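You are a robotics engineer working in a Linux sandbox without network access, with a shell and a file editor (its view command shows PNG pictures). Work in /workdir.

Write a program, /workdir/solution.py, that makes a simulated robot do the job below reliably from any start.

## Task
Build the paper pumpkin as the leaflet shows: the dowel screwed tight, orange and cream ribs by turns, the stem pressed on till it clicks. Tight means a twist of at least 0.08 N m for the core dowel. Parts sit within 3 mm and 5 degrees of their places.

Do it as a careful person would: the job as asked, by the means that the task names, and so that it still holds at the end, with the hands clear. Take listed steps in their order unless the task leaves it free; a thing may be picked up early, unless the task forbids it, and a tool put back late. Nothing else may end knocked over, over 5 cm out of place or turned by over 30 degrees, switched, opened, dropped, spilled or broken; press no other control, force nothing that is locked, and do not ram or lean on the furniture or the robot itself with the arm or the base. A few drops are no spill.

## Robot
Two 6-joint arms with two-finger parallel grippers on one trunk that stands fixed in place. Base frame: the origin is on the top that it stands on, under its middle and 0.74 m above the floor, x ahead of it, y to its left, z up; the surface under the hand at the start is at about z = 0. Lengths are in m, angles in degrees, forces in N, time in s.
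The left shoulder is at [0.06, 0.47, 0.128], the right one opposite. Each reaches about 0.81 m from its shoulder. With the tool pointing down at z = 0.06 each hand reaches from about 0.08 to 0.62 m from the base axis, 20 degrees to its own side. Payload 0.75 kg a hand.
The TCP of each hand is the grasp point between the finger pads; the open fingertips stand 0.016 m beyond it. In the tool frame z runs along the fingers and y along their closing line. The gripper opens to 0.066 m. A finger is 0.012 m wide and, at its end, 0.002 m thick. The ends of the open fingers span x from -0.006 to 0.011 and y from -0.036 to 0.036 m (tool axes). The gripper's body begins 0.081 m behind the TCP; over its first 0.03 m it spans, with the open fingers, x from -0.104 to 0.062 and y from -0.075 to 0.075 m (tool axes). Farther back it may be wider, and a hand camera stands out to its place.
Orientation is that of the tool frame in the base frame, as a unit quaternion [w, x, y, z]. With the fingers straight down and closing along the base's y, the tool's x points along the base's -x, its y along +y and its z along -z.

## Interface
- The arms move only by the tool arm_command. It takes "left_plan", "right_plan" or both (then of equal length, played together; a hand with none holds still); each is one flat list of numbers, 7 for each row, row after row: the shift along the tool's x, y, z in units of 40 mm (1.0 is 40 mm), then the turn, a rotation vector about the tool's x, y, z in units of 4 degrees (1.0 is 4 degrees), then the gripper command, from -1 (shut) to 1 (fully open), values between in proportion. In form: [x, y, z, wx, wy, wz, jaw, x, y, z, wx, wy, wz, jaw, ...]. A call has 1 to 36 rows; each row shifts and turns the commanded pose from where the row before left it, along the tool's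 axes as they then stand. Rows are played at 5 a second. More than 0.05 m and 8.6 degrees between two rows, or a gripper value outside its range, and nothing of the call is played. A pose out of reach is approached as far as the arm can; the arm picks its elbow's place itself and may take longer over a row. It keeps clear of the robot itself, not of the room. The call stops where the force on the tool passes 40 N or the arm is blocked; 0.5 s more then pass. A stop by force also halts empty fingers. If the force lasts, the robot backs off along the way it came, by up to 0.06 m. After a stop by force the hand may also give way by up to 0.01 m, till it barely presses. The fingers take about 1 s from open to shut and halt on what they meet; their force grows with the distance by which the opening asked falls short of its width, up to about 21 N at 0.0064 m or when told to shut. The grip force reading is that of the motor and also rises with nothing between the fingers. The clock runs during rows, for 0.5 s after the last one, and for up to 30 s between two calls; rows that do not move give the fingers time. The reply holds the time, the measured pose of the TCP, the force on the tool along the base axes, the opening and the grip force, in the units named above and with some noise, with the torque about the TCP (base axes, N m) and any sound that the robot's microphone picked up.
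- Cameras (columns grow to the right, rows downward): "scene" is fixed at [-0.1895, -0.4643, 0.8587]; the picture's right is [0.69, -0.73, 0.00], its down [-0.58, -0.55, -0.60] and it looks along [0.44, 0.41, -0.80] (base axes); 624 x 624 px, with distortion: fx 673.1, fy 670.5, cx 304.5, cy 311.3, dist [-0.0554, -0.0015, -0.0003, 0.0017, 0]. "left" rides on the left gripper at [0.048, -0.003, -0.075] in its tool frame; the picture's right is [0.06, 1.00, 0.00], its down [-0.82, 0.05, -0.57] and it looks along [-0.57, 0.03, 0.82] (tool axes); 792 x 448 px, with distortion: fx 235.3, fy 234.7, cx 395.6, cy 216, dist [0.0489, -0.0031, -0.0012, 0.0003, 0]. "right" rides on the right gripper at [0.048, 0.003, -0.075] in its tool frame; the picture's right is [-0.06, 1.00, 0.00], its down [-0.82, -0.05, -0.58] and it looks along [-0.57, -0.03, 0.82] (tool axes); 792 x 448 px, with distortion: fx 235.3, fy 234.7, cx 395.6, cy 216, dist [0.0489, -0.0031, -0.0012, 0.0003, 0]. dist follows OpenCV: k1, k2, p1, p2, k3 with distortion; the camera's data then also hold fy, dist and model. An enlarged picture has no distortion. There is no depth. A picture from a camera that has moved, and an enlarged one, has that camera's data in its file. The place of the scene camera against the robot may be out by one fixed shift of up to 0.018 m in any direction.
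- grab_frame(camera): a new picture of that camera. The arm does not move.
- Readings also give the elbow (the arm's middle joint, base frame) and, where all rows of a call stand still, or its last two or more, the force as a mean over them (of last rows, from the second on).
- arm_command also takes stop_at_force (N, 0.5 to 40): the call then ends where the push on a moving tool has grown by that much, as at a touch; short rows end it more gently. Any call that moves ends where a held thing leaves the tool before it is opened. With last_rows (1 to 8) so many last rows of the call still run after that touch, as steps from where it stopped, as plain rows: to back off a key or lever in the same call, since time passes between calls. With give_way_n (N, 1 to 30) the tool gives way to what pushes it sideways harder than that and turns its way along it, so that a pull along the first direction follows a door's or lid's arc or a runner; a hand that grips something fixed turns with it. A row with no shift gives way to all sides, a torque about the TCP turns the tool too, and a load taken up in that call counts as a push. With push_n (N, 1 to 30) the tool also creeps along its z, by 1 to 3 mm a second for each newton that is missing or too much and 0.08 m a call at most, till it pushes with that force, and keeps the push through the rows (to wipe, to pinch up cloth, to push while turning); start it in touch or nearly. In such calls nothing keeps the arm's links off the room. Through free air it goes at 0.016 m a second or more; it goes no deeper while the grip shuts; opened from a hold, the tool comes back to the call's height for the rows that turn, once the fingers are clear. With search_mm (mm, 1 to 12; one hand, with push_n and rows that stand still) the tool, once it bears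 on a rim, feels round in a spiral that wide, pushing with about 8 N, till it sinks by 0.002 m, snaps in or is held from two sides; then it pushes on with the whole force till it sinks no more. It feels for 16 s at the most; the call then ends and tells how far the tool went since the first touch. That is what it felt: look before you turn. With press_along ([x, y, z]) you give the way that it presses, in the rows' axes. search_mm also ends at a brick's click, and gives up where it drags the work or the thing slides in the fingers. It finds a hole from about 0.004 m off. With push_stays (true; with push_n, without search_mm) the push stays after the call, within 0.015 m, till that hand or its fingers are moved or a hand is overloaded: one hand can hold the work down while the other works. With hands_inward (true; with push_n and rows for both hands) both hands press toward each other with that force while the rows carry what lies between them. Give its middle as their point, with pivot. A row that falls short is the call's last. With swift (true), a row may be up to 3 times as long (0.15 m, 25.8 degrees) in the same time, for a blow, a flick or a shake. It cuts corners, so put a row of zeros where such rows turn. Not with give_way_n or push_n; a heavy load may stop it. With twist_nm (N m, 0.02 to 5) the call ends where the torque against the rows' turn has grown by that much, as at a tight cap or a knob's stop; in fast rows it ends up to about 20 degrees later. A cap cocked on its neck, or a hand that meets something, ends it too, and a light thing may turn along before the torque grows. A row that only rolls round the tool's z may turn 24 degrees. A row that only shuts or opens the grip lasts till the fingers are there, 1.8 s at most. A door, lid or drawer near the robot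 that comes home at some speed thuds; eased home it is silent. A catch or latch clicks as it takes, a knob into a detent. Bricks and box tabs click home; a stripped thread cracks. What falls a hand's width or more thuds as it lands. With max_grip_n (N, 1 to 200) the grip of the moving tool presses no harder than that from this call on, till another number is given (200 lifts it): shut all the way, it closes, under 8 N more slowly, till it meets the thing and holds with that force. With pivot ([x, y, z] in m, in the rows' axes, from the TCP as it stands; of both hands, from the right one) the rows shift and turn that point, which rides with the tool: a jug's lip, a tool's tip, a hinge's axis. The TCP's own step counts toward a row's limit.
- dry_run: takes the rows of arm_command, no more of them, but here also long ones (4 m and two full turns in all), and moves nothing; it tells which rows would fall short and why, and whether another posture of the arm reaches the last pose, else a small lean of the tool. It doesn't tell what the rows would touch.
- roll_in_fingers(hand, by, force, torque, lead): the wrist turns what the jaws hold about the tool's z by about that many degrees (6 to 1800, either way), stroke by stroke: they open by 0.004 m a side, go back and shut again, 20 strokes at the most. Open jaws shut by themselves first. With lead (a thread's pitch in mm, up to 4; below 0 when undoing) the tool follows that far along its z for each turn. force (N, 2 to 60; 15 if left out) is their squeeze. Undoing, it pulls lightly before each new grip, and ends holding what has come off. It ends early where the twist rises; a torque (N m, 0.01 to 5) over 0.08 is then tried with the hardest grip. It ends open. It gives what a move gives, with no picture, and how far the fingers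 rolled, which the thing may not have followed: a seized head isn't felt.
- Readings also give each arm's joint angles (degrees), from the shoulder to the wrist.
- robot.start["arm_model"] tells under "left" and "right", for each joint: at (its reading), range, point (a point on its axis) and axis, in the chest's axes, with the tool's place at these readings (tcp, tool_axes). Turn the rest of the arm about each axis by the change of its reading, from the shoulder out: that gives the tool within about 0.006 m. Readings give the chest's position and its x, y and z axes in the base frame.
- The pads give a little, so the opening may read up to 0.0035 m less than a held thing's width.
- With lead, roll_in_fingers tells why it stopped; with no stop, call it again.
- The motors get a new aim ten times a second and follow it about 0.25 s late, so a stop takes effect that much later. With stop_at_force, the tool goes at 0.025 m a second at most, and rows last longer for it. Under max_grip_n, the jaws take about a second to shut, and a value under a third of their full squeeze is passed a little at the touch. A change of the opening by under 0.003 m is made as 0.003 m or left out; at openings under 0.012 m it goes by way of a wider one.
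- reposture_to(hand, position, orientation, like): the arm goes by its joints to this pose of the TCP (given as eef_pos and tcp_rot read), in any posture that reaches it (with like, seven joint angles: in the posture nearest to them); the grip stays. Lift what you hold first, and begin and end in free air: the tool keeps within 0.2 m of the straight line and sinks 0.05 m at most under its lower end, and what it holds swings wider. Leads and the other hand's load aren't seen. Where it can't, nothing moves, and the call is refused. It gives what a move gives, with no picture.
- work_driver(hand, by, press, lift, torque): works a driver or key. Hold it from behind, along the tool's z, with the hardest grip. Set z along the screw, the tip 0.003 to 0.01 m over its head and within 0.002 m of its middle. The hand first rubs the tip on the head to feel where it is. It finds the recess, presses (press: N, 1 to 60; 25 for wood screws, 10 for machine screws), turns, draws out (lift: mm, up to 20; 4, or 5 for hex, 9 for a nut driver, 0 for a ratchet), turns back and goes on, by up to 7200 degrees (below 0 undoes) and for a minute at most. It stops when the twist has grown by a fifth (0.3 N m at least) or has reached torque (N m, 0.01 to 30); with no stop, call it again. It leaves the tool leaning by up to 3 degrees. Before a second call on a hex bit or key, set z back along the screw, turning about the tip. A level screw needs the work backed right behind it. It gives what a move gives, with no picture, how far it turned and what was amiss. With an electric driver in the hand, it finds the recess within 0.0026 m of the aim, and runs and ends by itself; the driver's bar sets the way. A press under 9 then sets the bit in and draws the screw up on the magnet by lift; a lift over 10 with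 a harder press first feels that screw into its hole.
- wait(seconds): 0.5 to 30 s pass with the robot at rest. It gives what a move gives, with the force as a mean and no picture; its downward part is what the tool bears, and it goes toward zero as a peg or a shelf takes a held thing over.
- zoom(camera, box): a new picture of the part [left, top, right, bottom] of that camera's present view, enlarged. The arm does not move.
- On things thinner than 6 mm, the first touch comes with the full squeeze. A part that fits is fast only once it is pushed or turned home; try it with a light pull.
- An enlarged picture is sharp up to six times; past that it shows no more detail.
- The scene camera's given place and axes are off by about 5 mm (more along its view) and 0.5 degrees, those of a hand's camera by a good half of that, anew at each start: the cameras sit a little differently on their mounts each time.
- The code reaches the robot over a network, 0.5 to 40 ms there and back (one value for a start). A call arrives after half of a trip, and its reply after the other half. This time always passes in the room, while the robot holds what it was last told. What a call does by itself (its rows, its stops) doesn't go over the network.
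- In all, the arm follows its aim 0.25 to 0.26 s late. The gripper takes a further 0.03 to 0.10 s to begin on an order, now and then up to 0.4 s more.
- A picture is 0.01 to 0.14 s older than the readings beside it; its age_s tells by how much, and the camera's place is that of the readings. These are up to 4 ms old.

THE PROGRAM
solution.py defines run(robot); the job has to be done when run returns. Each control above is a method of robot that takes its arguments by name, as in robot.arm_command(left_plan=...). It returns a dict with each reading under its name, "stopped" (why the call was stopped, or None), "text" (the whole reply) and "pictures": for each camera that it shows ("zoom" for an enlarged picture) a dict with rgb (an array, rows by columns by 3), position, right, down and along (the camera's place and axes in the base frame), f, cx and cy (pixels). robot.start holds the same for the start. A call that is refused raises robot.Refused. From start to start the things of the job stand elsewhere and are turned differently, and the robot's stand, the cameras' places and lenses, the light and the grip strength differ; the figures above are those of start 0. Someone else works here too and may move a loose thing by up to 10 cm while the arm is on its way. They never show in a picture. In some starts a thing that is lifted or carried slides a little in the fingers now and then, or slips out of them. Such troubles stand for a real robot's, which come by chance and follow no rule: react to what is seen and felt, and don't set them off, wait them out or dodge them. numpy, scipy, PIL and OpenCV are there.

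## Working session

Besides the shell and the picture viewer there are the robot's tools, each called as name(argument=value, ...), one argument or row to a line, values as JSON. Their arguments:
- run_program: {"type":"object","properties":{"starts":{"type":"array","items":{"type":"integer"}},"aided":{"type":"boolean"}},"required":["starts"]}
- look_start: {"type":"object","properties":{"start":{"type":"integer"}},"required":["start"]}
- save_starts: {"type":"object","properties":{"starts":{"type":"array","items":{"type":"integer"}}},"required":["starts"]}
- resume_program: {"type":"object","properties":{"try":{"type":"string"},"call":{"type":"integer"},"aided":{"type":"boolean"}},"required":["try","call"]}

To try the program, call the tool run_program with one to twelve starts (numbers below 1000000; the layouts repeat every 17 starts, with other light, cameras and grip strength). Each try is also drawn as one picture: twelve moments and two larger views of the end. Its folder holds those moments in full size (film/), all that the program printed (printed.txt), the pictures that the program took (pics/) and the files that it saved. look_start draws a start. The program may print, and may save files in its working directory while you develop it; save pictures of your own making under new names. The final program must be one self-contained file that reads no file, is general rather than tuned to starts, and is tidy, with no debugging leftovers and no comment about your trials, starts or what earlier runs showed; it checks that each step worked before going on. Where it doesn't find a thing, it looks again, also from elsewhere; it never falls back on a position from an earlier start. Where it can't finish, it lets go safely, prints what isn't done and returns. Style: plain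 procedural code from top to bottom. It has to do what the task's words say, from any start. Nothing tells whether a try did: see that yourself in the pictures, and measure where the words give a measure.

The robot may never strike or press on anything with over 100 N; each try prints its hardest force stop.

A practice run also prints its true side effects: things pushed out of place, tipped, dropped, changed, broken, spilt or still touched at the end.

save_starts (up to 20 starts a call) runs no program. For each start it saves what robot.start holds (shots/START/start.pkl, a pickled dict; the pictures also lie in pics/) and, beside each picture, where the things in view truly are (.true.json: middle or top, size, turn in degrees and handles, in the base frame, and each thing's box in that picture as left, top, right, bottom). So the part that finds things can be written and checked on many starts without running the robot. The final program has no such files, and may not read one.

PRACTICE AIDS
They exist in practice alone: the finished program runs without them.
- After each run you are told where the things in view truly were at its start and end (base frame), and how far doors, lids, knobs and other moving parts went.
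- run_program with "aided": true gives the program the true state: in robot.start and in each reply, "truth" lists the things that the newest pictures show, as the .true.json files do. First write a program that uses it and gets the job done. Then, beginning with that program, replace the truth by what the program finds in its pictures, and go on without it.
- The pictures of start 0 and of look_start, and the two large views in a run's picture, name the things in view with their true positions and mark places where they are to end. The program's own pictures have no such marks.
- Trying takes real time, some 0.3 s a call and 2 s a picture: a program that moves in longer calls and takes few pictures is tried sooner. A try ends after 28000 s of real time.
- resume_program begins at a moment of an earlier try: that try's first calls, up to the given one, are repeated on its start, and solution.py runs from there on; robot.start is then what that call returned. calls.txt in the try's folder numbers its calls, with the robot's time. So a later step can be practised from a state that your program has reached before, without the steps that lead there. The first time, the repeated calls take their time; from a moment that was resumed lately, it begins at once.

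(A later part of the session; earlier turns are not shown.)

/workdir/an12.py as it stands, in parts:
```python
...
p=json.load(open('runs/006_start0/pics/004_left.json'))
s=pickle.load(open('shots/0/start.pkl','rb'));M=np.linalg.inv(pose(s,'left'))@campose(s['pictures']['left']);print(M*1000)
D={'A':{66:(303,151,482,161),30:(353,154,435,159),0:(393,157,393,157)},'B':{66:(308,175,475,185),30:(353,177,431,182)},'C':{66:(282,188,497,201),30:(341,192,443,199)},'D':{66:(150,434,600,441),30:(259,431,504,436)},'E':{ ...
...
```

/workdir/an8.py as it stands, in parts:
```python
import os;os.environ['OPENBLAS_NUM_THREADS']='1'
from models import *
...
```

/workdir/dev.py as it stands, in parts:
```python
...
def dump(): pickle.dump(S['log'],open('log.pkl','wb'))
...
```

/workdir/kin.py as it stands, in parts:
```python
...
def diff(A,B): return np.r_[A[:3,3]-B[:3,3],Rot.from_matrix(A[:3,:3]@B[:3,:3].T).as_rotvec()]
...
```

View /workdir/v/a.png

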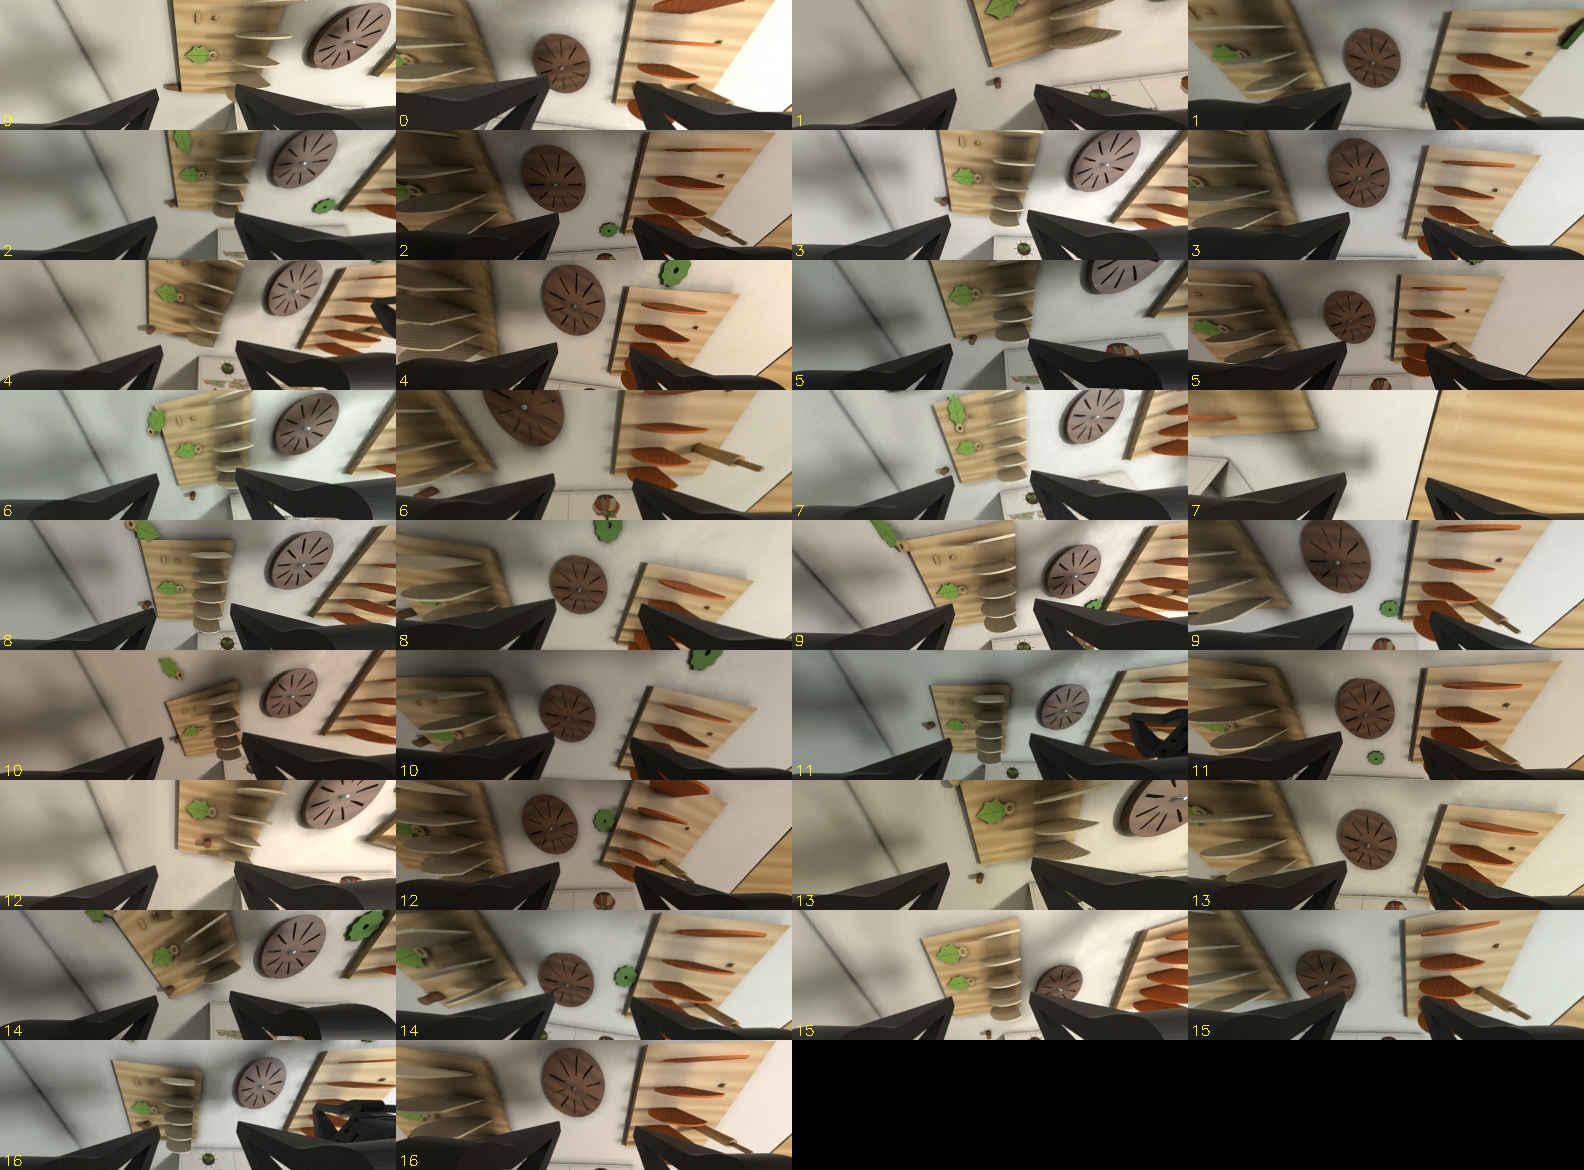

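```bash
mkdir -p /workdir/src; cd /workdir/src; cat > a_base.py <<'E'
"""Builds the paper pumpkin. Lengths are in mm; angles in degrees unless they are joint angles."""
import cv2
import numpy as np
from scipy.spatial import ConvexHull
from scipy.spatial.transform import Rotation

X, Y, Z = np.eye(3)
SAME = np.eye(4)
HANDS = {'left': 1, 'right': -1}
OTHER = {'left': 'right', 'right': 'left'}
RANDOM = np.random.default_rng(0)
norm = np.linalg.norm
inv = np.linalg.inv


class Trouble(Exception):
    """A step did not work."""


# ---------------------------------------------------------------- poses

def shift(x, y, z):
    pose = np.eye(4)
    pose[:3, 3] = x, y, z
    return pose


def turn(axis, degrees):
    pose = np.eye(4)
    pose[:3, :3] = cv2.Rodrigues(np.radians(degrees) * np.asarray(axis, float))[0]
    return pose


def motion(twists):
    """The pose, or poses, of [shift, rotation vector]."""
    poses = np.tile(SAME, twists.shape[:-1] + (1, 1))
    poses[..., :3, :3] = Rotation.from_rotvec(twists[..., 3:]).as_matrix()
    poses[..., :3, 3] = twists[..., :3]
    return poses


def twist(pose):
    return np.r_[pose[:3, 3], Rotation.from_matrix(pose[:3, :3]).as_rotvec()]


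def adjoint(pose):
    matrix = np.kron(np.eye(2), pose[:3, :3])
    matrix[:3, 3:] = np.cross(pose[:3, 3], pose[:3, :3].T).T
    return matrix


def apply(pose, points):
    return np.asarray(points, float) @ pose[:3, :3].T + pose[:3, 3]


def unit(vector):
    return vector / (norm(vector, axis=-1, keepdims=True) + 1e-12)


def bearing(vector):
    return np.degrees(np.arctan2(vector[1], vector[0]))


def tilt(pose):
    return np.degrees(np.arccos(np.clip(pose[2, 2], -1, 1)))


def wrap(degrees, period=360):
    return (degrees + period / 2) % period - period / 2


def about(point, rotation):
    return shift(*point) @ rotation @ shift(*-np.asarray(point))


# ---------------------------------------------------------------- arm geometry

AXES = (2, 1, 1, 0, 1, 0)
LOWEST = np.radians([-168, -95, 32, -168, 15, -167])
HIGHEST = np.radians([168, 68, 165, 168, 121, 167])
UPPER_ARM, FOREARM, TOOL = np.hypot(60, 300), 300, 199.8


def links(joints):
    """The poses of the six links and of the tool, from the shoulder."""
    steps = (SAME, SAME, shift(60, 0, 300) @ turn(Y, -90), shift(FOREARM, 0, 0), SAME, SAME)
    poses = [SAME]
    for step, axis, angle in zip(steps, AXES, np.degrees(joints)):
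        poses.append(poses[-1] @ step @ turn(SAME[axis, :3], angle))
    return poses[1:] + [poses[-1] @ shift(TOOL, 0, 0) @ turn(Y, 90)]


def joints_for(tool):
    """The joint angles for a tool pose given from the shoulder; out of reach, the arm is straight."""
    wrist = apply(tool, [0, 0, -TOOL])
    bend = np.arccos(np.clip((wrist @ wrist - UPPER_ARM ** 2 - FOREARM ** 2) / (2 * UPPER_ARM * FOREARM), -1, 1))
    crook = np.arctan2(60, 300)
    waist = np.arctan2(wrist[1], wrist[0])
    shoulder = (np.arctan2(norm(wrist[:2]), wrist[2]) - crook
                - np.arctan2(FOREARM * np.sin(bend), UPPER_ARM + FOREARM * np.cos(bend)))
    forearm = turn(Z, np.degrees(waist)) @ turn(Y, np.degrees(shoulder + bend + crook) - 90)
    rest = forearm.T @ tool @ turn(Y, -90)
    return np.array([waist, shoulder, bend + crook, np.arctan2(rest[1, 0], -rest[2, 0]),
                     np.arccos(np.clip(rest[0, 0], -1, 1)), np.arctan2(rest[0, 1], rest[0, 2])])


E
cat > b_shapes.py <<'E'
# ---------------------------------------------------------------- shapes
# A shape is (edges, solids). A row of edges is a piece of an edge: its middle, its run,
# the normals of its two faces, and whether it is sharp. A solid is the planes of a convex body.

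def edge(start, end, normal_a, normal_b, sharp=True):
    count = max(1, round(norm(end - start)))
    middles = start + (np.arange(count)[:, None] + .5) / count * (end - start)
    return np.c_[middles, np.tile([*(end - start) / count, *normal_a, *normal_b, sharp], (count, 1))]


def solid(points):
    return np.unique(ConvexHull(points).equations.round(4), axis=0)


def loft(rings, ends=(True, True)):
    """The body through a stack of outlines, each anticlockwise seen from the next."""
    rings = np.array(rings, float)
    ahead = np.roll(rings, -1, 1)
    sides = unit(np.cross((ahead - rings)[1:] + (ahead - rings)[:-1], rings[1:] - rings[:-1]))
    faces = [np.tile(-Z, (rings.shape[1], 1)), *sides, np.tile(Z, (rings.shape[1], 1))]
    drawn = [ends[0]] + [True] * (len(rings) - 2) + [ends[1]]
    rows = []
    for level, ring in enumerate(rings):
        for i, corner in enumerate(ring):
            below, above = faces[level][i], faces[level + 1][i]
            if drawn[level]:
                rows.append(edge(corner, ahead[level, i], below, above, below @ above < .75))
            if level < len(sides):
                before = sides[level, i - 1]
                rows.append(edge(corner, rings[level + 1, i], before, above, before @ above < .75))
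    return np.vstack(rows), [solid(np.vstack(rings[i:i + 2])) for i in range(len(sides))]


def prism(outline, bottom, top, ends=(True, True)):
    return loft([[(x, y, z) for x, y in outline] for z in (bottom, top)], ends)


def circle(radius, count=32):
    angles = np.arange(count) * 2 * np.pi / count
    return radius * np.c_[np.cos(angles), np.sin(angles)]


def rectangle(x0, x1, y0, y1):
    return [(x0, y0), (x1, y0), (x1, y1), (x0, y1)]


def box(x0, x1, y0, y1, z0, z1):
    return prism(rectangle(x0, x1, y0, y1), z0, z1)


def lathe(profile, ends=(True, True)):
    return loft([[(x, y, z) for x, y in circle(radius, 24)] for radius, z in profile], ends)


def mouth(outline, z, normal=Z):
    """The rim of a hole in a level face."""
    corners = np.array([(x, y, z) for x, y in outline], float)
    return np.vstack([edge(a, b, normal, normal) for a, b in zip(corners, np.roll(corners, -1, 0))]), []


def moved(pose, shape):
    edges = shape[0].copy()
    edges[:, :12] = (edges[:, :12].reshape(-1, 3) @ pose[:3, :3].T).reshape(-1, 12)
    edges[:, :3] += pose[:3, 3]
    return edges, [planes @ inv(pose) for planes in shape[1]]


def join(*shapes):
    return np.vstack([edges for edges, _ in shapes]), [planes for _, solids in shapes for planes in solids]


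PLINTH_TOP, RACK_TOP, STUD, TAB, SHOULDER, DOWEL, RING = 20, 18, 12, 13, 100.5, 132, 8
RIB_BODY = [(61.9, 0), (68.8, 1.9), (74.2, 6.2), (79.1, 11.2), (83, 16.8), (85.6, 21.2), (88.7, 29.1),
            (90.8, 37.1), (91.7, 45.3), (91.7, 51.7), (90.9, 58.1), (89.1, 66), (86.1, 73.4), (83.1, 79.1),
            (79.4, 84.3), (73.8, 90.1), (68.7, 94.1), (63, 97.3), (56.9, 99.5), (51, 100.7), (44, 101),
            (37.1, 100.3), (30.2, 98.7), (24.2, 96.3), (13.2, 88.2), (13.2, 0)]
RIB_TAB = [(23, 0), (23, -TAB), (52, -TAB), (52, 0)]
SLOT_MOUTH = mouth([(22.3, -1), (33, -2.1), (52.7, -2.1), (52.7, 2.1), (33, 2.1), (22.3, 1)], PLINTH_TOP)
SHAPES = {
    'plinth': join(prism(circle(62, 60), 0, PLINTH_TOP), lathe([(2.5, PLINTH_TOP), (2.5, PLINTH_TOP + STUD)]),
                   *[moved(turn(Z, 36 * i), SLOT_MOUTH) for i in range(10)]),
    'rack': box(-110, 110, -110, 110, 0, RACK_TOP),
    'rib': moved(turn(X, 90), (prism(RIB_BODY + RIB_TAB, -1.5, 1.5)[0],
                               prism(RIB_BODY, -1.5, 1.5)[1] + prism(RIB_TAB, -1.5, 1.5)[1])),
    'dowel': join(lathe([(9, 0), (9, SHOULDER)]), lathe([(4, SHOULDER), (4, DOWEL - 3), (2.2, DOWEL)], (False, True))),
    'crown': prism(circle(24), 0, RING),
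    'leaf': prism(circle(9), 0, RING),
    'stem': prism(circle(10), 0, 34),
    'leaflet': moved(turn(Y, 12), box(0, 150, -300, 200, -20, 350)),
    'pole': join(prism(circle(25, 8), 0, 700), prism(circle(58, 8), 0, 70)),
}
FINGER = join(loft([[(x, y, z) for x, y in outline] for outline, z in (
                  (rectangle(-18, 22, 4.7, 18), -39.5), (rectangle(-1, 10.5, 0, 2), 16))]),
              loft([[(x, y, z) for x, y in outline] for outline, z in (
                  (rectangle(-24, 25, 6, 28), -81), (rectangle(-26, 31, 6, 23), -55),
                  (rectangle(-22, 29, 5, 21), -47), (rectangle(-18, 22, 4.7, 18), -39.5))]))
PALM = join(box(-25, 25, -62, 62, -125, -81), box(-32, 32, -35, 35, -235, -125),
            box(-115, -25, -25, 25, -170, -95))
LENS = box(34, 66, -15, 15, -100, -66)
FOREARM_SHAPE = box(-20, FOREARM + 20, -40, 40, -28, 28)


E
cat > c_world.py <<'E'
# ---------------------------------------------------------------- what is known
# Each thing has a pose on its parent (None is the table). The arms' own errors (foot, joint
# zeros, camera mount) are kept in the same way, and one Kalman filter covers them all.

RIBS = {'left': [f'orange rib {i}' for i in range(1, 6)], 'right': [f'cream rib {i}' for i in range(1, 6)]}
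LEAVES = ['leaf 1', 'leaf 2']
THINGS = ['plinth', 'left rack', 'right rack', 'dowel', *RIBS['left'], *RIBS['right'], 'crown', *LEAVES,
          'stem', 'leaflet', 'pole']
KIND = {name: next(word for word in name.split() if word in SHAPES) for name in THINGS}
BLOCKS = [hand + part for hand in HANDS for part in (' foot', ' zeros', '', ' camera')] + THINGS
SPAN = {name: slice(6 * i, 6 * i + 6) for i, name in enumerate(BLOCKS)}
COVARIANCE = np.zeros((6 * len(BLOCKS), 6 * len(BLOCKS)))
POSE, PARENT, ZEROS = {}, {}, {}
ARM = {hand: {} for hand in HANDS}
LINK = {}


def loosen(name, doubt):
    """Adds to the doubt about a pose: mm along and degrees about its own three axes."""
    COVARIANCE[SPAN[name], SPAN[name]] += np.diag(np.r_[doubt[:3], np.radians(doubt[3:])] ** 2)


def assume(name, parent, pose, doubt):
    PARENT[name], POSE[name] = parent, pose
    COVARIANCE[SPAN[name]] = COVARIANCE[:, SPAN[name]] = 0
    loosen(name, doubt)


def forget(name):
    POSE.pop(name, None)
    PARENT.pop(name, None)


def children(parent):
    return [name for name in THINGS if name in POSE and PARENT[name] == parent]


def family(name):
    return [name] + [member for child in children(name) for member in family(child)]


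def where(name, arms=ARM):
    if name is None:
        return SAME
    if name in HANDS:
        return POSE[name + ' foot'] @ links(arms[name]['joints'] + ZEROS[name])[-1] @ POSE[name]
    return where(PARENT[name], arms) @ POSE[name]


def sway(name, arms=ARM):
    """How a pose in the room follows each number of the filter."""
    if name is None:
        return np.zeros((6, len(COVARIANCE)))
    matrix = sway(PARENT[name], arms)
    matrix[:, SPAN[name]] = adjoint(where(name, arms))
    if name in HANDS:
        poses = links(arms[name]['joints'] + ZEROS[name])
        matrix[:, SPAN[name + ' zeros']] = np.transpose(
            [adjoint(POSE[name + ' foot'] @ pose)[:, 3 + axis] for pose, axis in zip(poses, AXES)])
    return matrix


def relation(name, observer, arms=ARM):
    """The pose of one thing from another, and how it follows the filter, in the first one's axes."""
    pose = where(name, arms)
    return inv(where(observer, arms)) @ pose, adjoint(inv(pose)) @ (sway(name, arms) - sway(observer, arms))


def hand_parts(tool, width):
    return [(tool @ shift(0, width / 2, 0), FINGER),
            (tool @ np.diag([1, -1, 1, 1]) @ shift(0, width / 2, 0), FINGER), (tool, PALM), (tool, LENS)]


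def arm_parts(hand, arms=ARM):
    forearm = POSE[hand + ' foot'] @ links(arms[hand]['joints'] + ZEROS[hand])[2]
    return hand_parts(where(hand, arms), arms[hand]['width']) + [(forearm, FOREARM_SHAPE)]


def thing_parts(names, arms=ARM):
    return [(where(name, arms), SHAPES[KIND[name]]) for name in names if name in POSE]


def solids_of(parts, grow=0):
    return [planes @ inv(pose) - [0, 0, 0, grow] for pose, (_, solids) in parts for planes in solids]


def points_of(parts, spacing=4):
    return np.vstack([apply(pose, edges[edges[:, 12] > 0, :3][::spacing]) for pose, (edges, _) in parts])


def distance(points, solids):
    """About the least distance from the points to the solids; below 0 inside."""
    middle = (points.min(0) + points.max(0)) / 2
    half = points.max(0) - middle
    bounds = [(planes[:, :3] @ middle + planes[:, 3] - abs(planes[:, :3]) @ half).max() for planes in solids]
    least = 60
    for i in np.argsort(bounds):
        if bounds[i] < least:
            least = min(least, (solids[i][:, :3] @ points.T + solids[i][:, 3:]).max(0).min())
    return least


E
cat > d_vision.py <<'E'
# ---------------------------------------------------------------- seeing

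def pixels(picture, points):
    """Where points, given in the camera's axes, lie in the picture."""
    return points[..., :2] / np.maximum(points[..., 2:], 1) * picture['f'] + [picture['cx'], picture['cy']]


def sample(image, spots):
    """The image at the given spots; zero outside it."""
    spots = np.float32(spots)
    values = cv2.remap(image, spots.reshape(len(spots), -1, 2), None, cv2.INTER_LINEAR)
    return values.reshape(spots.shape[:-1] + image.shape[2:])


def photograph(hand, points=None, margin=12):
    """A picture of the hand's camera, enlarged so that it just holds the given points of the room."""
    lens = LINK['robot'].start['pictures'][hand]
    size = np.array(lens['rgb'].shape[1::-1])
    low, high = np.zeros(2), size
    if points is not None:
        spots = pixels(lens, apply(inv(where(hand + ' camera')), points))
        spread = (spots - size / 2) / lens['f']
        spots += spread * lens['f'] * lens['dist'][0] * (spread ** 2).sum(1, keepdims=True)
        low, high = np.clip(spots.min(0) - margin, 0, size), np.clip(spots.max(0) + margin, 0, size)
    half = size / 2 * max(((high - low) / size).max(), 1 / 6)
    middle = np.clip((low + high) / 2, half, size - half)
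    reply = LINK['robot'].zoom(camera=hand, box=[int(value) for value in (*middle - half, *middle + half)])
    picture = dict(reply['pictures']['zoom'], hand=hand, arms={side: dict(ARM[side]) for side in HANDS})
    return develop(picture)


def develop(picture):
    """Adds the picture's slopes of brightness and colour, and what the fingers leave free of it."""
    smooth = cv2.GaussianBlur(np.float32(picture['rgb']), (0, 0), .8)
    tones = cv2.transform(smooth, np.float32([[.33, .33, .33], [1, -1, 0], [.5, .5, -1]]))
    light = cv2.GaussianBlur(tones[..., 0], (0, 0), 5)[..., None] + 40
    picture['slopes'] = [cv2.Scharr(tones, -1, *way, scale=1 / 32) / light for way in ((1, 0), (0, 1))]
    hand = picture['hand']
    free = np.zeros(light.shape[:2], np.float32)
    free[3:-3, 3:-3] = 1
    for pose, (edges, _) in hand_parts(inv(POSE[hand + ' camera']), picture['arms'][hand]['width'])[:2]:
        for part in (edges[:, 2] > -40, edges[:, 2] < -39):
            outline = cv2.convexHull(np.int32(pixels(picture, apply(pose, edges[part, :3]))))
            cv2.fillConvexPoly(free, outline, 0)
    doubt = np.sqrt(COVARIANCE[SPAN[hand + ' camera'], SPAN[hand + ' camera']][:2, :2].trace())
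    picture['free'] = cv2.erode(free, np.ones((int(picture['f'] * (.6 + doubt) / 45) + 3,) * 2))
    return picture


def grain(picture, blur):
    """The picture's edges as vectors at twice their angle, so that light and dark may swap."""
    if blur not in picture:
        across, down = picture['slopes']
        field = np.dstack([(across ** 2 - down ** 2).sum(2), 2 * (across * down).sum(2)])
        strength = norm(field, axis=2) + 1e-9
        field *= (np.clip((np.sqrt(strength) - .006) / .04, 0, 1) * picture['free'] / strength)[..., None]
        for width in BLURS:
            picture[width] = cv2.GaussianBlur(field, (0, 0), width) * np.float32(np.hypot(1, width / 1.5))
    return picture[blur]


def hidden(eye, points, solids):
    """Which points lie behind one of the solids."""
    result = np.zeros(len(points), bool)
    for planes in solids:
        near, far = planes[:, :3] @ eye + planes[:, 3], points @ planes[:, :3].T + planes[:, 3]
        maybe = np.flatnonzero(~((near > 0) & (far > 0)).any(1))
        if len(maybe):
            far = far[maybe]
            crossing = near / (near - far + 1e-12)
            result[maybe] |= np.where(near > 0, crossing, 0).max(1) < np.where(far > 0, crossing, 1).min(1)
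    return result


def edges_of(name):
    """A thing's edges; a rack is seen together with what stands in its slots."""
    standing = [child for child in children(name) if KIND[name] == 'rack' and KIND[child] in ('rib', 'dowel')]
    return join(SHAPES[KIND[name]], *[moved(POSE[child], SHAPES[KIND[child]]) for child in standing])[0]


def facing(edges, eye):
    """Which edges show from the eye, or from each of the eyes, if nothing is in the way."""
    first, second = (eye @ edges[:, k:k + 3].T > (edges[:, :3] * edges[:, k:k + 3]).sum(1) for k in (6, 9))
    return (first != second) | (first & (edges[:, 12] > 0))


def outline_in(picture, name, most=400):
    """The edges of a thing that should show in the picture, evenly spaced."""
    arms, hand = picture['arms'], picture['hand']
    camera, pose = where(hand + ' camera', arms), where(name, arms)
    edges = edges_of(name)
    edges = edges[facing(edges, (inv(pose) @ camera)[:3, 3])]
    spots, ends = (pixels(picture, apply(inv(camera) @ pose, edges[:, :3] + k * edges[:, 3:6])) for k in (0, 1))
    lengths = np.cumsum(norm(ends - spots, axis=1) * (sample(picture['free'], spots) > .9))
    edges = edges[np.diff(lengths // max(3, lengths[-1] / most), prepend=0) > 0]
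    solids = (solids_of(thing_parts(THINGS[:-2], arms), -.2) + solids_of(arm_parts(OTHER[hand], arms), 1))
    return edges[~hidden(camera[:3, 3], apply(pose, edges[:, :3]), solids)]


def edge_geometry(picture, view, edges):
    """Each edge's spot and normal in the picture, and how far a twist of the thing moves it along that."""
    points = apply(view, edges[:, :3])
    spots = pixels(picture, points)
    normals = unit(pixels(picture, points + .1 * edges[:, 3:6] @ view[:3, :3].T) - spots)[:, ::-1] * [1, -1]
    depth = np.maximum(points[:, 2:], 1)
    pull = (np.c_[normals, -(normals * points[:, :2] / depth).sum(1)] * picture['f'] / depth) @ view[:3, :3]
    return spots, normals, np.c_[pull, np.cross(edges[:, :3], pull)]


def edges_near(picture, spots, normals, reach):
    """The offsets and strengths (0 to 1) of the four best edges across each spot."""
    steps = np.arange(-reach - 1, reach + 2)
    line = spots[:, None, None] + normals[:, None, None] * steps[:, None, None]
    line = line + (normals[:, ::-1] * [1, -1])[:, None, None] * np.array([[-1.5], [0], [1.5]])
    right, down = (sample(slope, line).mean(2) for slope in picture['slopes'])
    cos, sin = normals.T[:, :, None, None]
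    across, along = norm(right * cos + down * sin, axis=2), norm(down * cos - right * sin, axis=2)
    before, here, after = across[:, :-2], across[:, 1:-1], across[:, 2:]
    strengths = np.where((here > before) & (here >= after), here - 1.5 * along[:, 1:-1], 0)
    offsets = steps[1:-1] + np.clip(.5 * (before - after) / np.minimum(before - 2 * here + after, -1e-9), -1, 1)
    best = np.argsort(-strengths, 1)[:, :4]
    return np.take_along_axis(offsets, best, 1), np.clip((np.take_along_axis(strengths, best, 1) - .004) / .03, 0, 1)


BLURS = (6, 3, 1.5)


def likeness(picture, views, edges, blur):
    """How well the picture shows these edges, for each of many poses from the camera."""
    turns, shifts = np.float32(views[:, :3, :3]).transpose(0, 2, 1), np.float32(views[:, None, :3, 3])
    points, runs = np.float32(edges[:, :3]) @ turns + shifts, np.float32(edges[:, 3:6]) @ turns
    spots = pixels(picture, points)
    right, down = (runs[..., k] * points[..., 2] - runs[..., 2] * points[..., k] for k in (0, 1))
    field = sample(grain(picture, blur), spots)
    match = (field[..., 0] * (down ** 2 - right ** 2) - field[..., 1] * 2 * right * down) / (right ** 2 + down ** 2 + 1e-9)
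    return (np.clip(match, 0, 1) + .2 * (1 - sample(picture['free'], spots))).mean(1)


def search(picture, name, edges, view, ways, sizes):
    """The likeliest pose from the camera among those that the doubt allows."""
    edges = edges[::len(edges) // 120 + 1]

    def merit(draws, blur):
        return np.concatenate([likeness(picture, view @ motion(part @ ways.T), edges, blur) - .003 * (part ** 2).sum(1)
                               for part in np.array_split(draws, len(draws) // 1000 + 1)])

    draws = RANDOM.normal(0, 1.2, (int(np.clip(30 * np.maximum(sizes / 4, 1).prod(), 300, 40000)), 6))
    draws[0] = 0
    best = draws[np.argsort(-merit(draws, BLURS[0]))[:10 + len(draws) // 600]]
    for blur in np.repeat(BLURS, 3):
        draws = best[:, None] + RANDOM.normal(size=(len(best), 20, 6)) * np.minimum(.5, .5 * blur / sizes)
        draws[:, 0] = best
        merits = merit(draws.reshape(-1, 6), blur).reshape(len(best), -1)
        best = draws[np.arange(len(best)), merits.argmax(1)]
    return view @ motion(ways @ best[merits.max(1).argmax()])


def doubt_in(picture, name, edges):
    """The independent ways in which a thing may be off in the picture, and their sizes in pixels."""
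    view, follows = relation(name, picture['hand'] + ' camera', picture['arms'])
    root = np.linalg.cholesky(follows @ COVARIANCE @ follows.T + 1e-10 * np.eye(6))
    _, sizes, ways = np.linalg.svd(edge_geometry(picture, view, edges)[2] @ root, full_matrices=False)
    return root @ ways.T, sizes / np.sqrt(len(edges)) + 1e-6


def correct(before, change):
    """Sets every pose to what it was, moved by the filter's change."""
    poses, zeros = before
    for name, step in zip(BLOCKS, motion(change.reshape(-1, 6))):
        if name in poses:
            POSE[name] = poses[name] @ step
    for hand in HANDS:
        ZEROS[hand] = zeros[hand] + change[SPAN[hand + ' zeros']]


def track(picture, name, needed=.45):
    """Fits a thing to the picture. Gives the share of its edges that were found, or None if it is out of view.

    What is known changes only if that share is at least the needed one."""
    edges = outline_in(picture, name)
    if len(edges) < 20:
        return None
    camera, arms = picture['hand'] + ' camera', picture['arms']
    before, change = (dict(POSE), dict(ZEROS)), np.zeros(len(COVARIANCE))
    view, follows = relation(name, camera, arms)

    def step(weight, pull):
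        gain = COVARIANCE @ follows.T @ inv(np.eye(6) + weight @ follows @ COVARIANCE @ follows.T)
        change[:] = gain @ (pull + weight @ follows @ change)
        correct(before, change)
        return gain @ weight @ follows, *relation(name, camera, arms)

    ways, sizes = doubt_in(picture, name, edges)
    if sizes[0] > 1.5:
        found = search(picture, name, edges, view, ways, sizes)
        rows = edge_geometry(picture, found, edges)[2]
        for _ in range(4):
            _, view, follows = step(rows.T @ rows / 30, rows.T @ rows / 30 @ twist(inv(view) @ found))
    for reach in (7, 4, 3):
        edges = outline_in(picture, name)
        if len(edges) < 20:
            correct(before, 0 * change)
            return None
        spots, normals, rows = edge_geometry(picture, view, edges)
        noise = np.hypot(.5, .12 * norm(rows[:, :3], axis=1))
        offsets, strengths = edges_near(picture, spots, normals, reach)
        for width in (.8, .55, .4):
            gone = ((pixels(picture, apply(view, edges[:, :3])) - spots) * normals).sum(1)
            misses = offsets - gone[:, None]
            trust = strengths / (1 + (misses / (width * reach)) ** 2) ** 2
            chosen = np.arange(len(edges)), trust.argmax(1)
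            weights = trust[chosen] / noise ** 2 / (1 + trust[chosen].sum() / 60)
            learnt, view, follows = step(rows.T * weights @ rows, rows.T @ (weights * misses[chosen]))
    share = np.mean((abs(misses[chosen]) < 2 * noise) & (strengths[chosen] > .1))
    if share >= needed:
        COVARIANCE[:] -= learnt @ COVARIANCE
        COVARIANCE[:] = (COVARIANCE + COVARIANCE.T) / 2
    else:
        correct(before, 0 * change)
    return share


E
cat > e_motion.py <<'E'
# ---------------------------------------------------------------- moving

def shoulder(hand):
    return shift(60, 470 * HANDS[hand], 128)


def reading(reply, hand):
    """The tool's pose from the shoulder, as the motors tell it."""
    pose = shift(*1000 * np.array(reply[hand + '_eef_pos']))
    pose[:3, :3] = Rotation.from_quat(np.roll(reply[hand + '_tcp_rot'], -1)).as_matrix()
    return inv(shoulder(hand)) @ pose


def note(reply):
    """Takes in the readings of a reply."""
    for hand in HANDS:
        ARM[hand].update(joints=joints_for(reading(reply, hand)), width=1000 * reply[hand + '_gripper_width'],
                         force=np.array(reply.get(hand + '_mean force', reply[hand + '_ft_force'])))
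        assume(hand, hand + ' foot', SAME, (.2, .2, .2, .07, .07, .07))
    return reply


def posture(hand, tool):
    """The joint readings at which the tool truly has this pose in the room."""
    joints = joints_for(inv(POSE[hand + ' foot']) @ tool) - ZEROS[hand]
    return np.radians(wrap(np.degrees(joints)))


def tool_at(hand, joints):
    return POSE[hand + ' foot'] @ links(joints + ZEROS[hand])[-1]


def leeway(hand, tool):
    """How many degrees the joints stay short of their limits; below 0 the pose is out of reach."""
    joints = posture(hand, tool)
    return np.degrees(np.minimum(joints - LOWEST, HIGHEST - joints).min())


def aim_of(hand):
    """The pose in the room that the hand was last told to take."""
    return tool_at(hand, joints_for(ARM[hand]['aim']))


def drive(hand, postures, **options):
    """Plays one row for each posture."""
    arm = ARM[hand]
    for first in range(0, len(postures), 36):
        rows, aim = [], arm['aim']
        for joints in postures[first:first + 36]:
            pose = links(joints)[-1]
            step, aim = twist(inv(aim) @ pose), pose
            rows += [*step[:3] / 40, *np.degrees(step[3:]) / 4, np.clip(arm['opening'] / 33 - 1, -1, 1)]
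        reply = note(LINK['robot'].arm_command(**{hand + '_plan': [float(value) for value in rows]}, **options))
        arm['aim'] = aim
        if reply['stopped']:
            arm['aim'] = reading(reply, hand)
            raise Trouble(f'the {hand} arm {reply["stopped"]}')
    return reply


def paced(postures, pace):
    """Rows along a list of postures, at most about pace mm apart, easing in and out."""
    fine = np.vstack([np.linspace(a, b, 12, endpoint=False) for a, b in zip(postures, postures[1:])] + [postures[-1]])
    poses = [links(joints)[-1] for joints in fine]
    steps = np.array([twist(inv(a) @ b) for a, b in zip(poses, poses[1:])])
    costs = np.maximum(norm(steps[:, :3], axis=1) / pace, np.degrees(norm(steps[:, 3:], axis=1)) / min(7.5, pace))
    progress = np.r_[0, np.cumsum(costs + 1e-9)]
    count = int(np.ceil(progress[-1] + .9))
    strides = np.minimum(1, .5 * np.minimum(np.arange(count) + 1, count - np.arange(count)))
    marks = np.cumsum(strides) / strides.sum() * progress[-1]
    return list(np.transpose([np.interp(marks, progress, column) for column in fine.T]))


def surroundings(hand, ignore=()):
    """The points and solids of all that this hand must not touch."""
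    parts = thing_parts([name for name in THINGS if name not in family(hand) and name not in ignore])
    parts += arm_parts(OTHER[hand])
    room = [np.array([[0., 0, 1, -LINK['floor']]]), np.array([[0., 1, 0, 640]])]
    return points_of(parts, 6), solids_of(parts) + room


def clearance(hand, tool, around, width=None):
    """The room left round the hand, and what it holds, at a pose."""
    parts = hand_parts(tool, ARM[hand]['width'] if width is None else width)
    parts += [(tool @ POSE[name], SHAPES[KIND[name]]) for name in children(hand)]
    points = points_of(parts)
    near = around[0][((around[0] > points.min(0) - 30) & (around[0] < points.max(0) + 30)).all(1)]
    return min(distance(points, around[1]), distance(near, solids_of(parts)) if len(near) else 60)


def raised(hand, tool, height):
    """The pose that much higher, leaning toward the shoulder as far as the reach demands."""
    tool = shift(0, 0, height) @ tool
    hinge = unit(np.cross(tool[:3, 3] - shoulder(hand)[:3, 3], Z))
    for _ in range(40):
        joints = posture(hand, tool)
        if joints[2] > LOWEST[2] and joints[4] < HIGHEST[4]:
            break
        tool = about(apply(tool, [0, 0, 60]), turn(hinge, 1)) @ tool
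    return tool


def travel(hand, tool, pace=30):
    """Goes to a pose through free air: up as far as needed, across, and down."""
    around, here = surroundings(hand), where(hand)
    best = None
    for level in min(here[2, 3], tool[2, 3]) + np.arange(0, 320, 20):
        up, down = ([posture(hand, raised(hand, end, height)) for height in np.linspace(0, max(level - end[2, 3], 0), 5)]
                    for end in (here, tool))
        across = np.linspace(up[-1], down[-1], 3 + int(np.max(abs(up[-1] - down[-1]) * [20, 20, 15, 10, 10, 5])))
        room = 60
        for joints in across[np.argsort(-abs(np.arange(len(across)) - len(across) / 2))]:
            room = min(room, clearance(hand, tool_at(hand, joints), around))
            if room < 8:
                break
        if best is None or room > best[0] + 2:
            best = room, up[1:] + down[::-1]
        if room > 22:
            break
    if best[0] < 8:
        raise Trouble(f'the {hand} hand has no free way')
    postures = paced([joints_for(ARM[hand]['aim'])] + best[1], pace)
    drive(hand, postures + postures[-1:])


def set_jaws(hand, opening, **options):
    ARM[hand]['opening'] = opening
    return drive(hand, [joints_for(ARM[hand]['aim'])], **options)


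def viewpoint(hand, target, span, azimuth, slant, roll):
    """The tool pose that shows a point above the fingers, from that far off and that way."""
    sight = shift(*target) @ turn(Z, azimuth) @ turn(Y, slant) @ turn(Z, roll - azimuth) @ shift(0, 0, span) @ turn(Y, 180)
    return sight @ turn(Y, 11) @ shift(*-POSE[hand + ' camera'][:3, 3])


def park(hand):
    travel(hand, shift(250, 400 * HANDS[hand], 260) @ turn(Y, 180))


E
cat > f_job.py <<'E'
# ---------------------------------------------------------------- getting to know the arms and the table

def on_table(doubt, degrees):
    return doubt, doubt, .02, .01, .01, degrees


def begin(robot):
    LINK.update(robot=robot, floor=150)
    POSE.clear()
    for hand in HANDS:
        lens, tool = robot.start['pictures'][hand], reading(robot.start, hand)
        camera = shift(*1000 * np.array(lens['position']))
        camera[:3, :3] = Rotation.from_matrix(np.transpose([lens['right'], lens['down'], lens['along']])).as_matrix()
        assume(hand + ' foot', None, shoulder(hand), (5, 5, 5, .4, .4, .4))
        assume(hand + ' camera', hand, inv(shoulder(hand) @ tool) @ camera, (3, 3, 5, .35, .35, .35))
        COVARIANCE[SPAN[hand + ' zeros'], SPAN[hand + ' zeros']] = np.diag(np.radians([2, 1, 1, 4, 2, 4]) ** 2)
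        ZEROS[hand] = np.zeros(6)
        ARM[hand].update(aim=tool, opening=66)
    note(robot.start)
    assume('pole', None, SAME, np.zeros(6))
    assume('leaflet', None, shift(480, 0, 0), np.zeros(6))
    assume('plinth', None, shift(340, -40, 0), on_table(50, 12))


def stock_rack(hand):
    """Expects a rack, with its parts, on the hand's own side of the table."""
    rack, side = hand + ' rack', HANDS[hand]
    assume(rack, None, shift(340, 255 * side - 45, 0) @ turn(Z, -90), on_table(30, 12))
    for i, rib in enumerate(RIBS[hand]):
        assume(rib, rack, shift(52 * side - 52.4, 43 * (i - 2), RACK_TOP), (.3, .3, .05, 1, .05, .5))
    if hand == 'left':
        assume('dowel', rack, shift(-60, 45, 4), (.5, .5, .1, 1, 1, .01))


def telling_view(hand, names, boldness):
    """Of some free views of these things, the one whose picture is least certain."""
    around, best = surroundings(hand), []
    while len(best) < 12:
        name = names[RANDOM.integers(len(names))]
        target = apply(where(name), [0, 0, 30])
        home = bearing(shoulder(hand)[:3, 3] - target)
        spin = boldness * RANDOM.uniform(-1, 1, 2)
        tool = viewpoint(hand, target, RANDOM.uniform(270, 370), home + 150 * spin[0], RANDOM.uniform(5, 42),
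                         home + 180 + 170 * spin[1])
        if leeway(hand, tool) > 4 and abs(posture(hand, tool)[3]) < 1 and clearance(hand, tool, around) > 35:
            follows = relation(name, hand + ' camera', {hand: {'joints': posture(hand, tool)}})[1]
            doubt = np.sqrt(np.diag(follows @ COVARIANCE @ follows.T) @ [1, 1, 1, 1e4, 1e4, 1e4])
            best.append((doubt / (6 + abs(posture(hand, tool) - ARM[hand]['joints']).max()), tool))
    return max(best, key=lambda pair: pair[0])[1]


def calibrate(hand):
    """Learns the arm's errors from views of the plinth and the racks."""
    rack, good = hand + ' rack', 0
    for _ in range(24):
        known = [name for name in ('plinth', rack) if name in POSE]
        travel(hand, telling_view(hand, known, min(1, .15 + .25 * good)), 40)
        picture = photograph(hand)
        shares = [track(picture, name, .5) or 0 for name in known]
        good += max(shares) >= .5
        if good >= 3 and rack not in POSE:
            stock_rack(hand)
            if (track(picture, rack, .55) or 0) < .55:
                for name in family(rack):
                    forget(name)
        if good >= 10 and rack in POSE:
            return
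    raise Trouble(f'the {hand} hand does not find the plinth and its rack')


def run(robot):
    begin(robot)
    park('right')
    for hand in HANDS:
        calibrate(hand)
        park(hand)
E
cd ..; cat > harness.py <<'E'
"""development harness: builds the program from src/, logs and draws"""
import os
for k in('OMP_NUM_THREADS','OPENBLAS_NUM_THREADS'):os.environ[k]='1'
import sys,glob,types,pickle,time,copy,traceback,numpy as np,cv2
cv2.setNumThreads(1)
np.set_printoptions(precision=2,suppress=True,linewidth=200)
def source(): return ''.join(open(f).read() for f in sorted(glob.glob('/workdir/src/*.py')))
def load(src=None):
    P=types.ModuleType('P');P.SRC=src or source();exec(compile(P.SRC,'prog.py','exec'),P.__dict__);return P
def fmt(P,T): return f"[{T[0,3]:.1f} {T[1,3]:.1f} {T[2,3]:.1f} | yaw {P.bearing(T[:3,0]):.1f} tilt {P.tilt(T):.1f}]"
def tw(P,T): t=P.twist(T);return np.r_[t[:3],np.degrees(t[3:])]
def state(P): return copy.deepcopy(dict(POSE=P.POSE,PARENT=P.PARENT,ZEROS=P.ZEROS,ARM=P.ARM,COV=P.COVARIANCE,LINK={k:v for k,v in P.LINK.items() if k!='robot'},rng=P.RANDOM.bit_generator.state))
def restore(P,s):
    s=copy.deepcopy(s)
    for k in('POSE','PARENT','ZEROS','ARM'): getattr(P,k).clear();getattr(P,k).update(s[k])
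    P.COVARIANCE[:]=s['COV'];P.LINK.update(s['LINK']);P.RANDOM.bit_generator.state=s['rng']
def base(p): return np.clip(p['rgb'][...,::-1]*(215/np.percentile(p['rgb'],97)),0,255).astype(np.uint8).copy()
def dots(P,p,name,im,col,most=400):
    E=P.outline_in(p,name,most);V=P.inv(P.where(p['hand']+' camera',p['arms']))@P.where(name,p['arms'])
    for u in P.pixels(p,P.apply(V,E[:,:3])): cv2.circle(im,(int(u[0]*16),int(u[1]*16)),10,col,-1,cv2.LINE_AA,4)
    return len(E)
class Spy:
    def __init__(s,robot,P,n=0): s.r=robot;s.P=P;s.n=n;s.start=robot.start;s.Refused=robot.Refused;s.t=0;s.truth={};s.f=open('log.txt','w',buffering=1);s.last=None
    def log(s,*a): print(f'{s.n} t{s.t:.0f}',*a,file=s.f)
    def __getattr__(s,name):
        def f(**a):
            s.n+=1
            try: r=getattr(s.r,name)(**a)
            except Exception as e: s.log('REFUSED',name,e);raise
            s.t=r.get('time',s.t);s.last=r
            if r.get('truth'): s.truth=r['truth']
            if name!='zoom':
                x=[l for l in r['text'].split('\n') if not l.startswith(('time:','left_','right_','chest ','left joints','right joints'))]
                if x: s.log('TEXT',name,' / '.join(x))
            return r
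        return f
def attach(robot,n=0):
    P=load();open('prog.py','w').write(P.SRC);R=Spy(robot,P,n);P.log=R.log;P.fmt=lambda T:fmt(P,T);P.tw=lambda T:tw(P,T)
    for d in('o','k'):os.makedirs(d,exist_ok=True)
    ph,trk=P.photograph,P.track
    def photograph(*a,**k):
        p=ph(*a,**k);p['id']=R.n
        pickle.dump(({k:p[k] for k in('f','cx','cy','hand','arms')},cv2.imencode('.jpg',p['rgb'],[1,96,cv2.IMWRITE_JPEG_SAMPLING_FACTOR,cv2.IMWRITE_JPEG_SAMPLING_FACTOR_444])[1],state(P)),open(f'k/p{R.n}.pkl','wb'));return p
    def track(p,name,*a,**k):
        im=p.setdefault('im',base(p));dots(P,p,name,im,(255,0,255),100);T=P.inv(P.where(p['hand']+' camera',p['arms']))@P.where(name,p['arms']);t=time.process_time()
        q=trk(p,name,*a,**k);t=time.process_time()-t;n=dots(P,p,name,im,(0,255,255))
        cv2.putText(im,str(p['id']),(3,15),0,.55,(0,0,255),2);cv2.imwrite(f'o/{p["id"]}.jpg',im)
        R.log('track',p['id'],p['hand'],name,'none' if q is None else f'{q:.2f}',n,tw(P,P.inv(T)@P.inv(P.where(p['hand']+' camera',p['arms']))@P.where(name,p['arms'])),f'{t:.1f}s');return q
    P.photograph,P.track=photograph,track
    def mark(tag):
        R.log('MARK',tag);pickle.dump((state(P),R.start),open(f'k/m{R.n}.pkl','wb'))
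    P.mark=mark
    return P,R
def resume(robot,run,n):
    P,R=attach(robot,n);s,R.start=pickle.load(open(f'/workdir/runs/{run}/k/m{n}.pkl','rb'));restore(P,s);P.LINK['robot']=R;return P,R
def picture(P,run,n,st=True):
    p,j,s=pickle.load(open(glob.glob(f'/workdir/runs/{run}/k/p{n}.pkl')[0],'rb'))
    if st:restore(P,s)
    p['rgb']=cv2.imdecode(j,1);p['id']=n;return P.develop(p)
def report(P):
    for h in P.HANDS: P.log(h,'zeros',np.degrees(P.ZEROS[h]),'foot',tw(P,P.inv(P.shoulder(h))@P.POSE[h+' foot']),'cam',P.POSE[h+' camera'][:3,3],'sd',np.sqrt(np.diag(P.COVARIANCE)[P.SPAN[h+' camera']][:3]))
    for n in P.THINGS[:-2]:
        if n in P.POSE and not(P.KIND[n]=='rib' and 'rack' in str(P.PARENT[n])): P.log(n,P.PARENT[n],fmt(P,P.where(n)))
E
cat > solution.py <<'E'
import sys;sys.path.insert(0,'/workdir')
from harness import *
def run(robot):
    P,R=attach(robot)
    try: P.run(R);P.mark('end')
    finally: report(P)
E
python3 -c "
import time;t=time.time()
from harness import *
P=load();print(time.time()-t,{k:(len(v[0]),[len(s) for s in v[1]]) for k,v in P.SHAPES.items()})
q=np.array([.3,.2,1,.2,1.3,.5]);print(P.joints_for(P.links(q)[-1]))
"; df -h /workdir | tail -1
```

```text
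0.7323079109191895 {'plinth': (2936, [62, 26]), 'rack': (1832, [6]), 'rib': (758, [28, 6]), 'dowel': (3288, [26, 26, 26]), 'crown': (576, [34]), 'leaf': (384, [34]), 'stem': (1216, [34]), 'leaflet': (4080, [6]), 'pole': (7168, [10, 10])}
[0.3 0.2 1.  0.2 1.3 0.5]
/dev/vda        252G  1.7G   80G   2% /
```

run_program(
  starts=[2],
  aided=true,
)

```text
start 2: the program crashed; ended at 68 s after 36 calls; force stops 0; side effects: none; picture: runs/011_start2/film.png
truly, at the start (base frame, m): pumpkin plinth middle [0.3, -0.072, 0.016], turned -87.0 degrees; orange pumpkin rib middle [0.237, 0.158, 0.062], turned -90.0 degrees; cream pumpkin rib middle [0.237, -0.248, 0.062], turned -90.0 degrees; orange pumpkin rib middle [0.28, 0.158, 0.062], turned -90.0 degrees; cream pumpkin rib middle [0.28, -0.248, 0.062], turned -90.0 degrees; orange pumpkin rib middle [0.323, 0.158, 0.062], turned -90.0 degrees; cream pumpkin rib middle [0.323, -0.248, 0.062], turned -90.0 degrees; orange pumpkin rib middle [0.366, 0.158, 0.062], turned -90.0 degrees; cream pumpkin rib middle [0.366, -0.248, 0.062], turned -90.0 degrees; orange pumpkin rib middle [0.409, 0.158, 0.062], turned -90.0 degrees; cream pumpkin rib middle [0.409, -0.248, 0.062], turned -90.0 degrees; pumpkin crown middle [0.421, 0.056, 0.004], turned 72.0 degrees; pumpkin leaf middle [0.239, -0.374, 0.022], turned 23.0 degrees; pumpkin leaf middle [0.323, -0.353, 0.022], turned -90.0 degrees; core dowel middle [0.368, 0.27, 0.07], turned 90.0 degrees; pumpkin stem middle [0.413, -0.429, 0.017], turned 143.0 degrees
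truly, at the end (base frame, m): pumpkin plinth middle [0.3, -0.072, 0.016], turned -87.0 degrees; orange pumpkin rib middle [0.237, 0.158, 0.062], turned -90.0 degrees; cream pumpkin rib middle [0.237, -0.248, 0.062], turned -90.0 degrees; orange pumpkin rib middle [0.28, 0.158, 0.062], turned -90.0 degrees; cream pumpkin rib middle [0.28, -0.248, 0.062], turned -90.0 degrees; orange pumpkin rib middle [0.323, 0.158, 0.062], turned -90.0 degrees; cream pumpkin rib middle [0.323, -0.248, 0.062], turned -90.0 degrees; orange pumpkin rib middle [0.366, 0.158, 0.062], turned -90.0 degrees; cream pumpkin rib middle [0.366, -0.248, 0.062], turned -90.0 degrees; orange pumpkin rib middle [0.409, 0.158, 0.062], turned -90.0 degrees; cream pumpkin rib middle [0.409, -0.248, 0.062], turned -90.0 degrees; pumpkin crown middle [0.421, 0.056, 0.004], turned 72.0 degrees; pumpkin leaf middle [0.239, -0.374, 0.022], turned 23.0 degrees; pumpkin leaf middle [0.323, -0.353, 0.022], turned -90.0 degrees; core dowel middle [0.368, 0.27, 0.07], turned 90.0 degrees; pumpkin stem middle [0.413, -0.429, 0.017], turned 143.0 degrees
Traceback (most recent call last):
  File "solution.py", line 5, in run
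    try: P.run(R);P.mark('end')
         ~~~~~^^^
  File "prog.py", line 747, in run
    calibrate(hand)
    ~~~~~~~~~^^^^^^
  File "prog.py", line 729, in calibrate
    travel(hand, telling_view(hand, known, min(1, .15 + .25 * good)), 40)
    ~~~~~~^^^^^^^^^^^^^^^^^^^^^^^^^^^^^^^^^^^^^^^^^^^^^^^^^^^^^^^^^^^^^^^
  File "prog.py", line 653, in travel
    raise Trouble(f'the {hand} hand has no free way')
P.Trouble: the right hand has no free way
```

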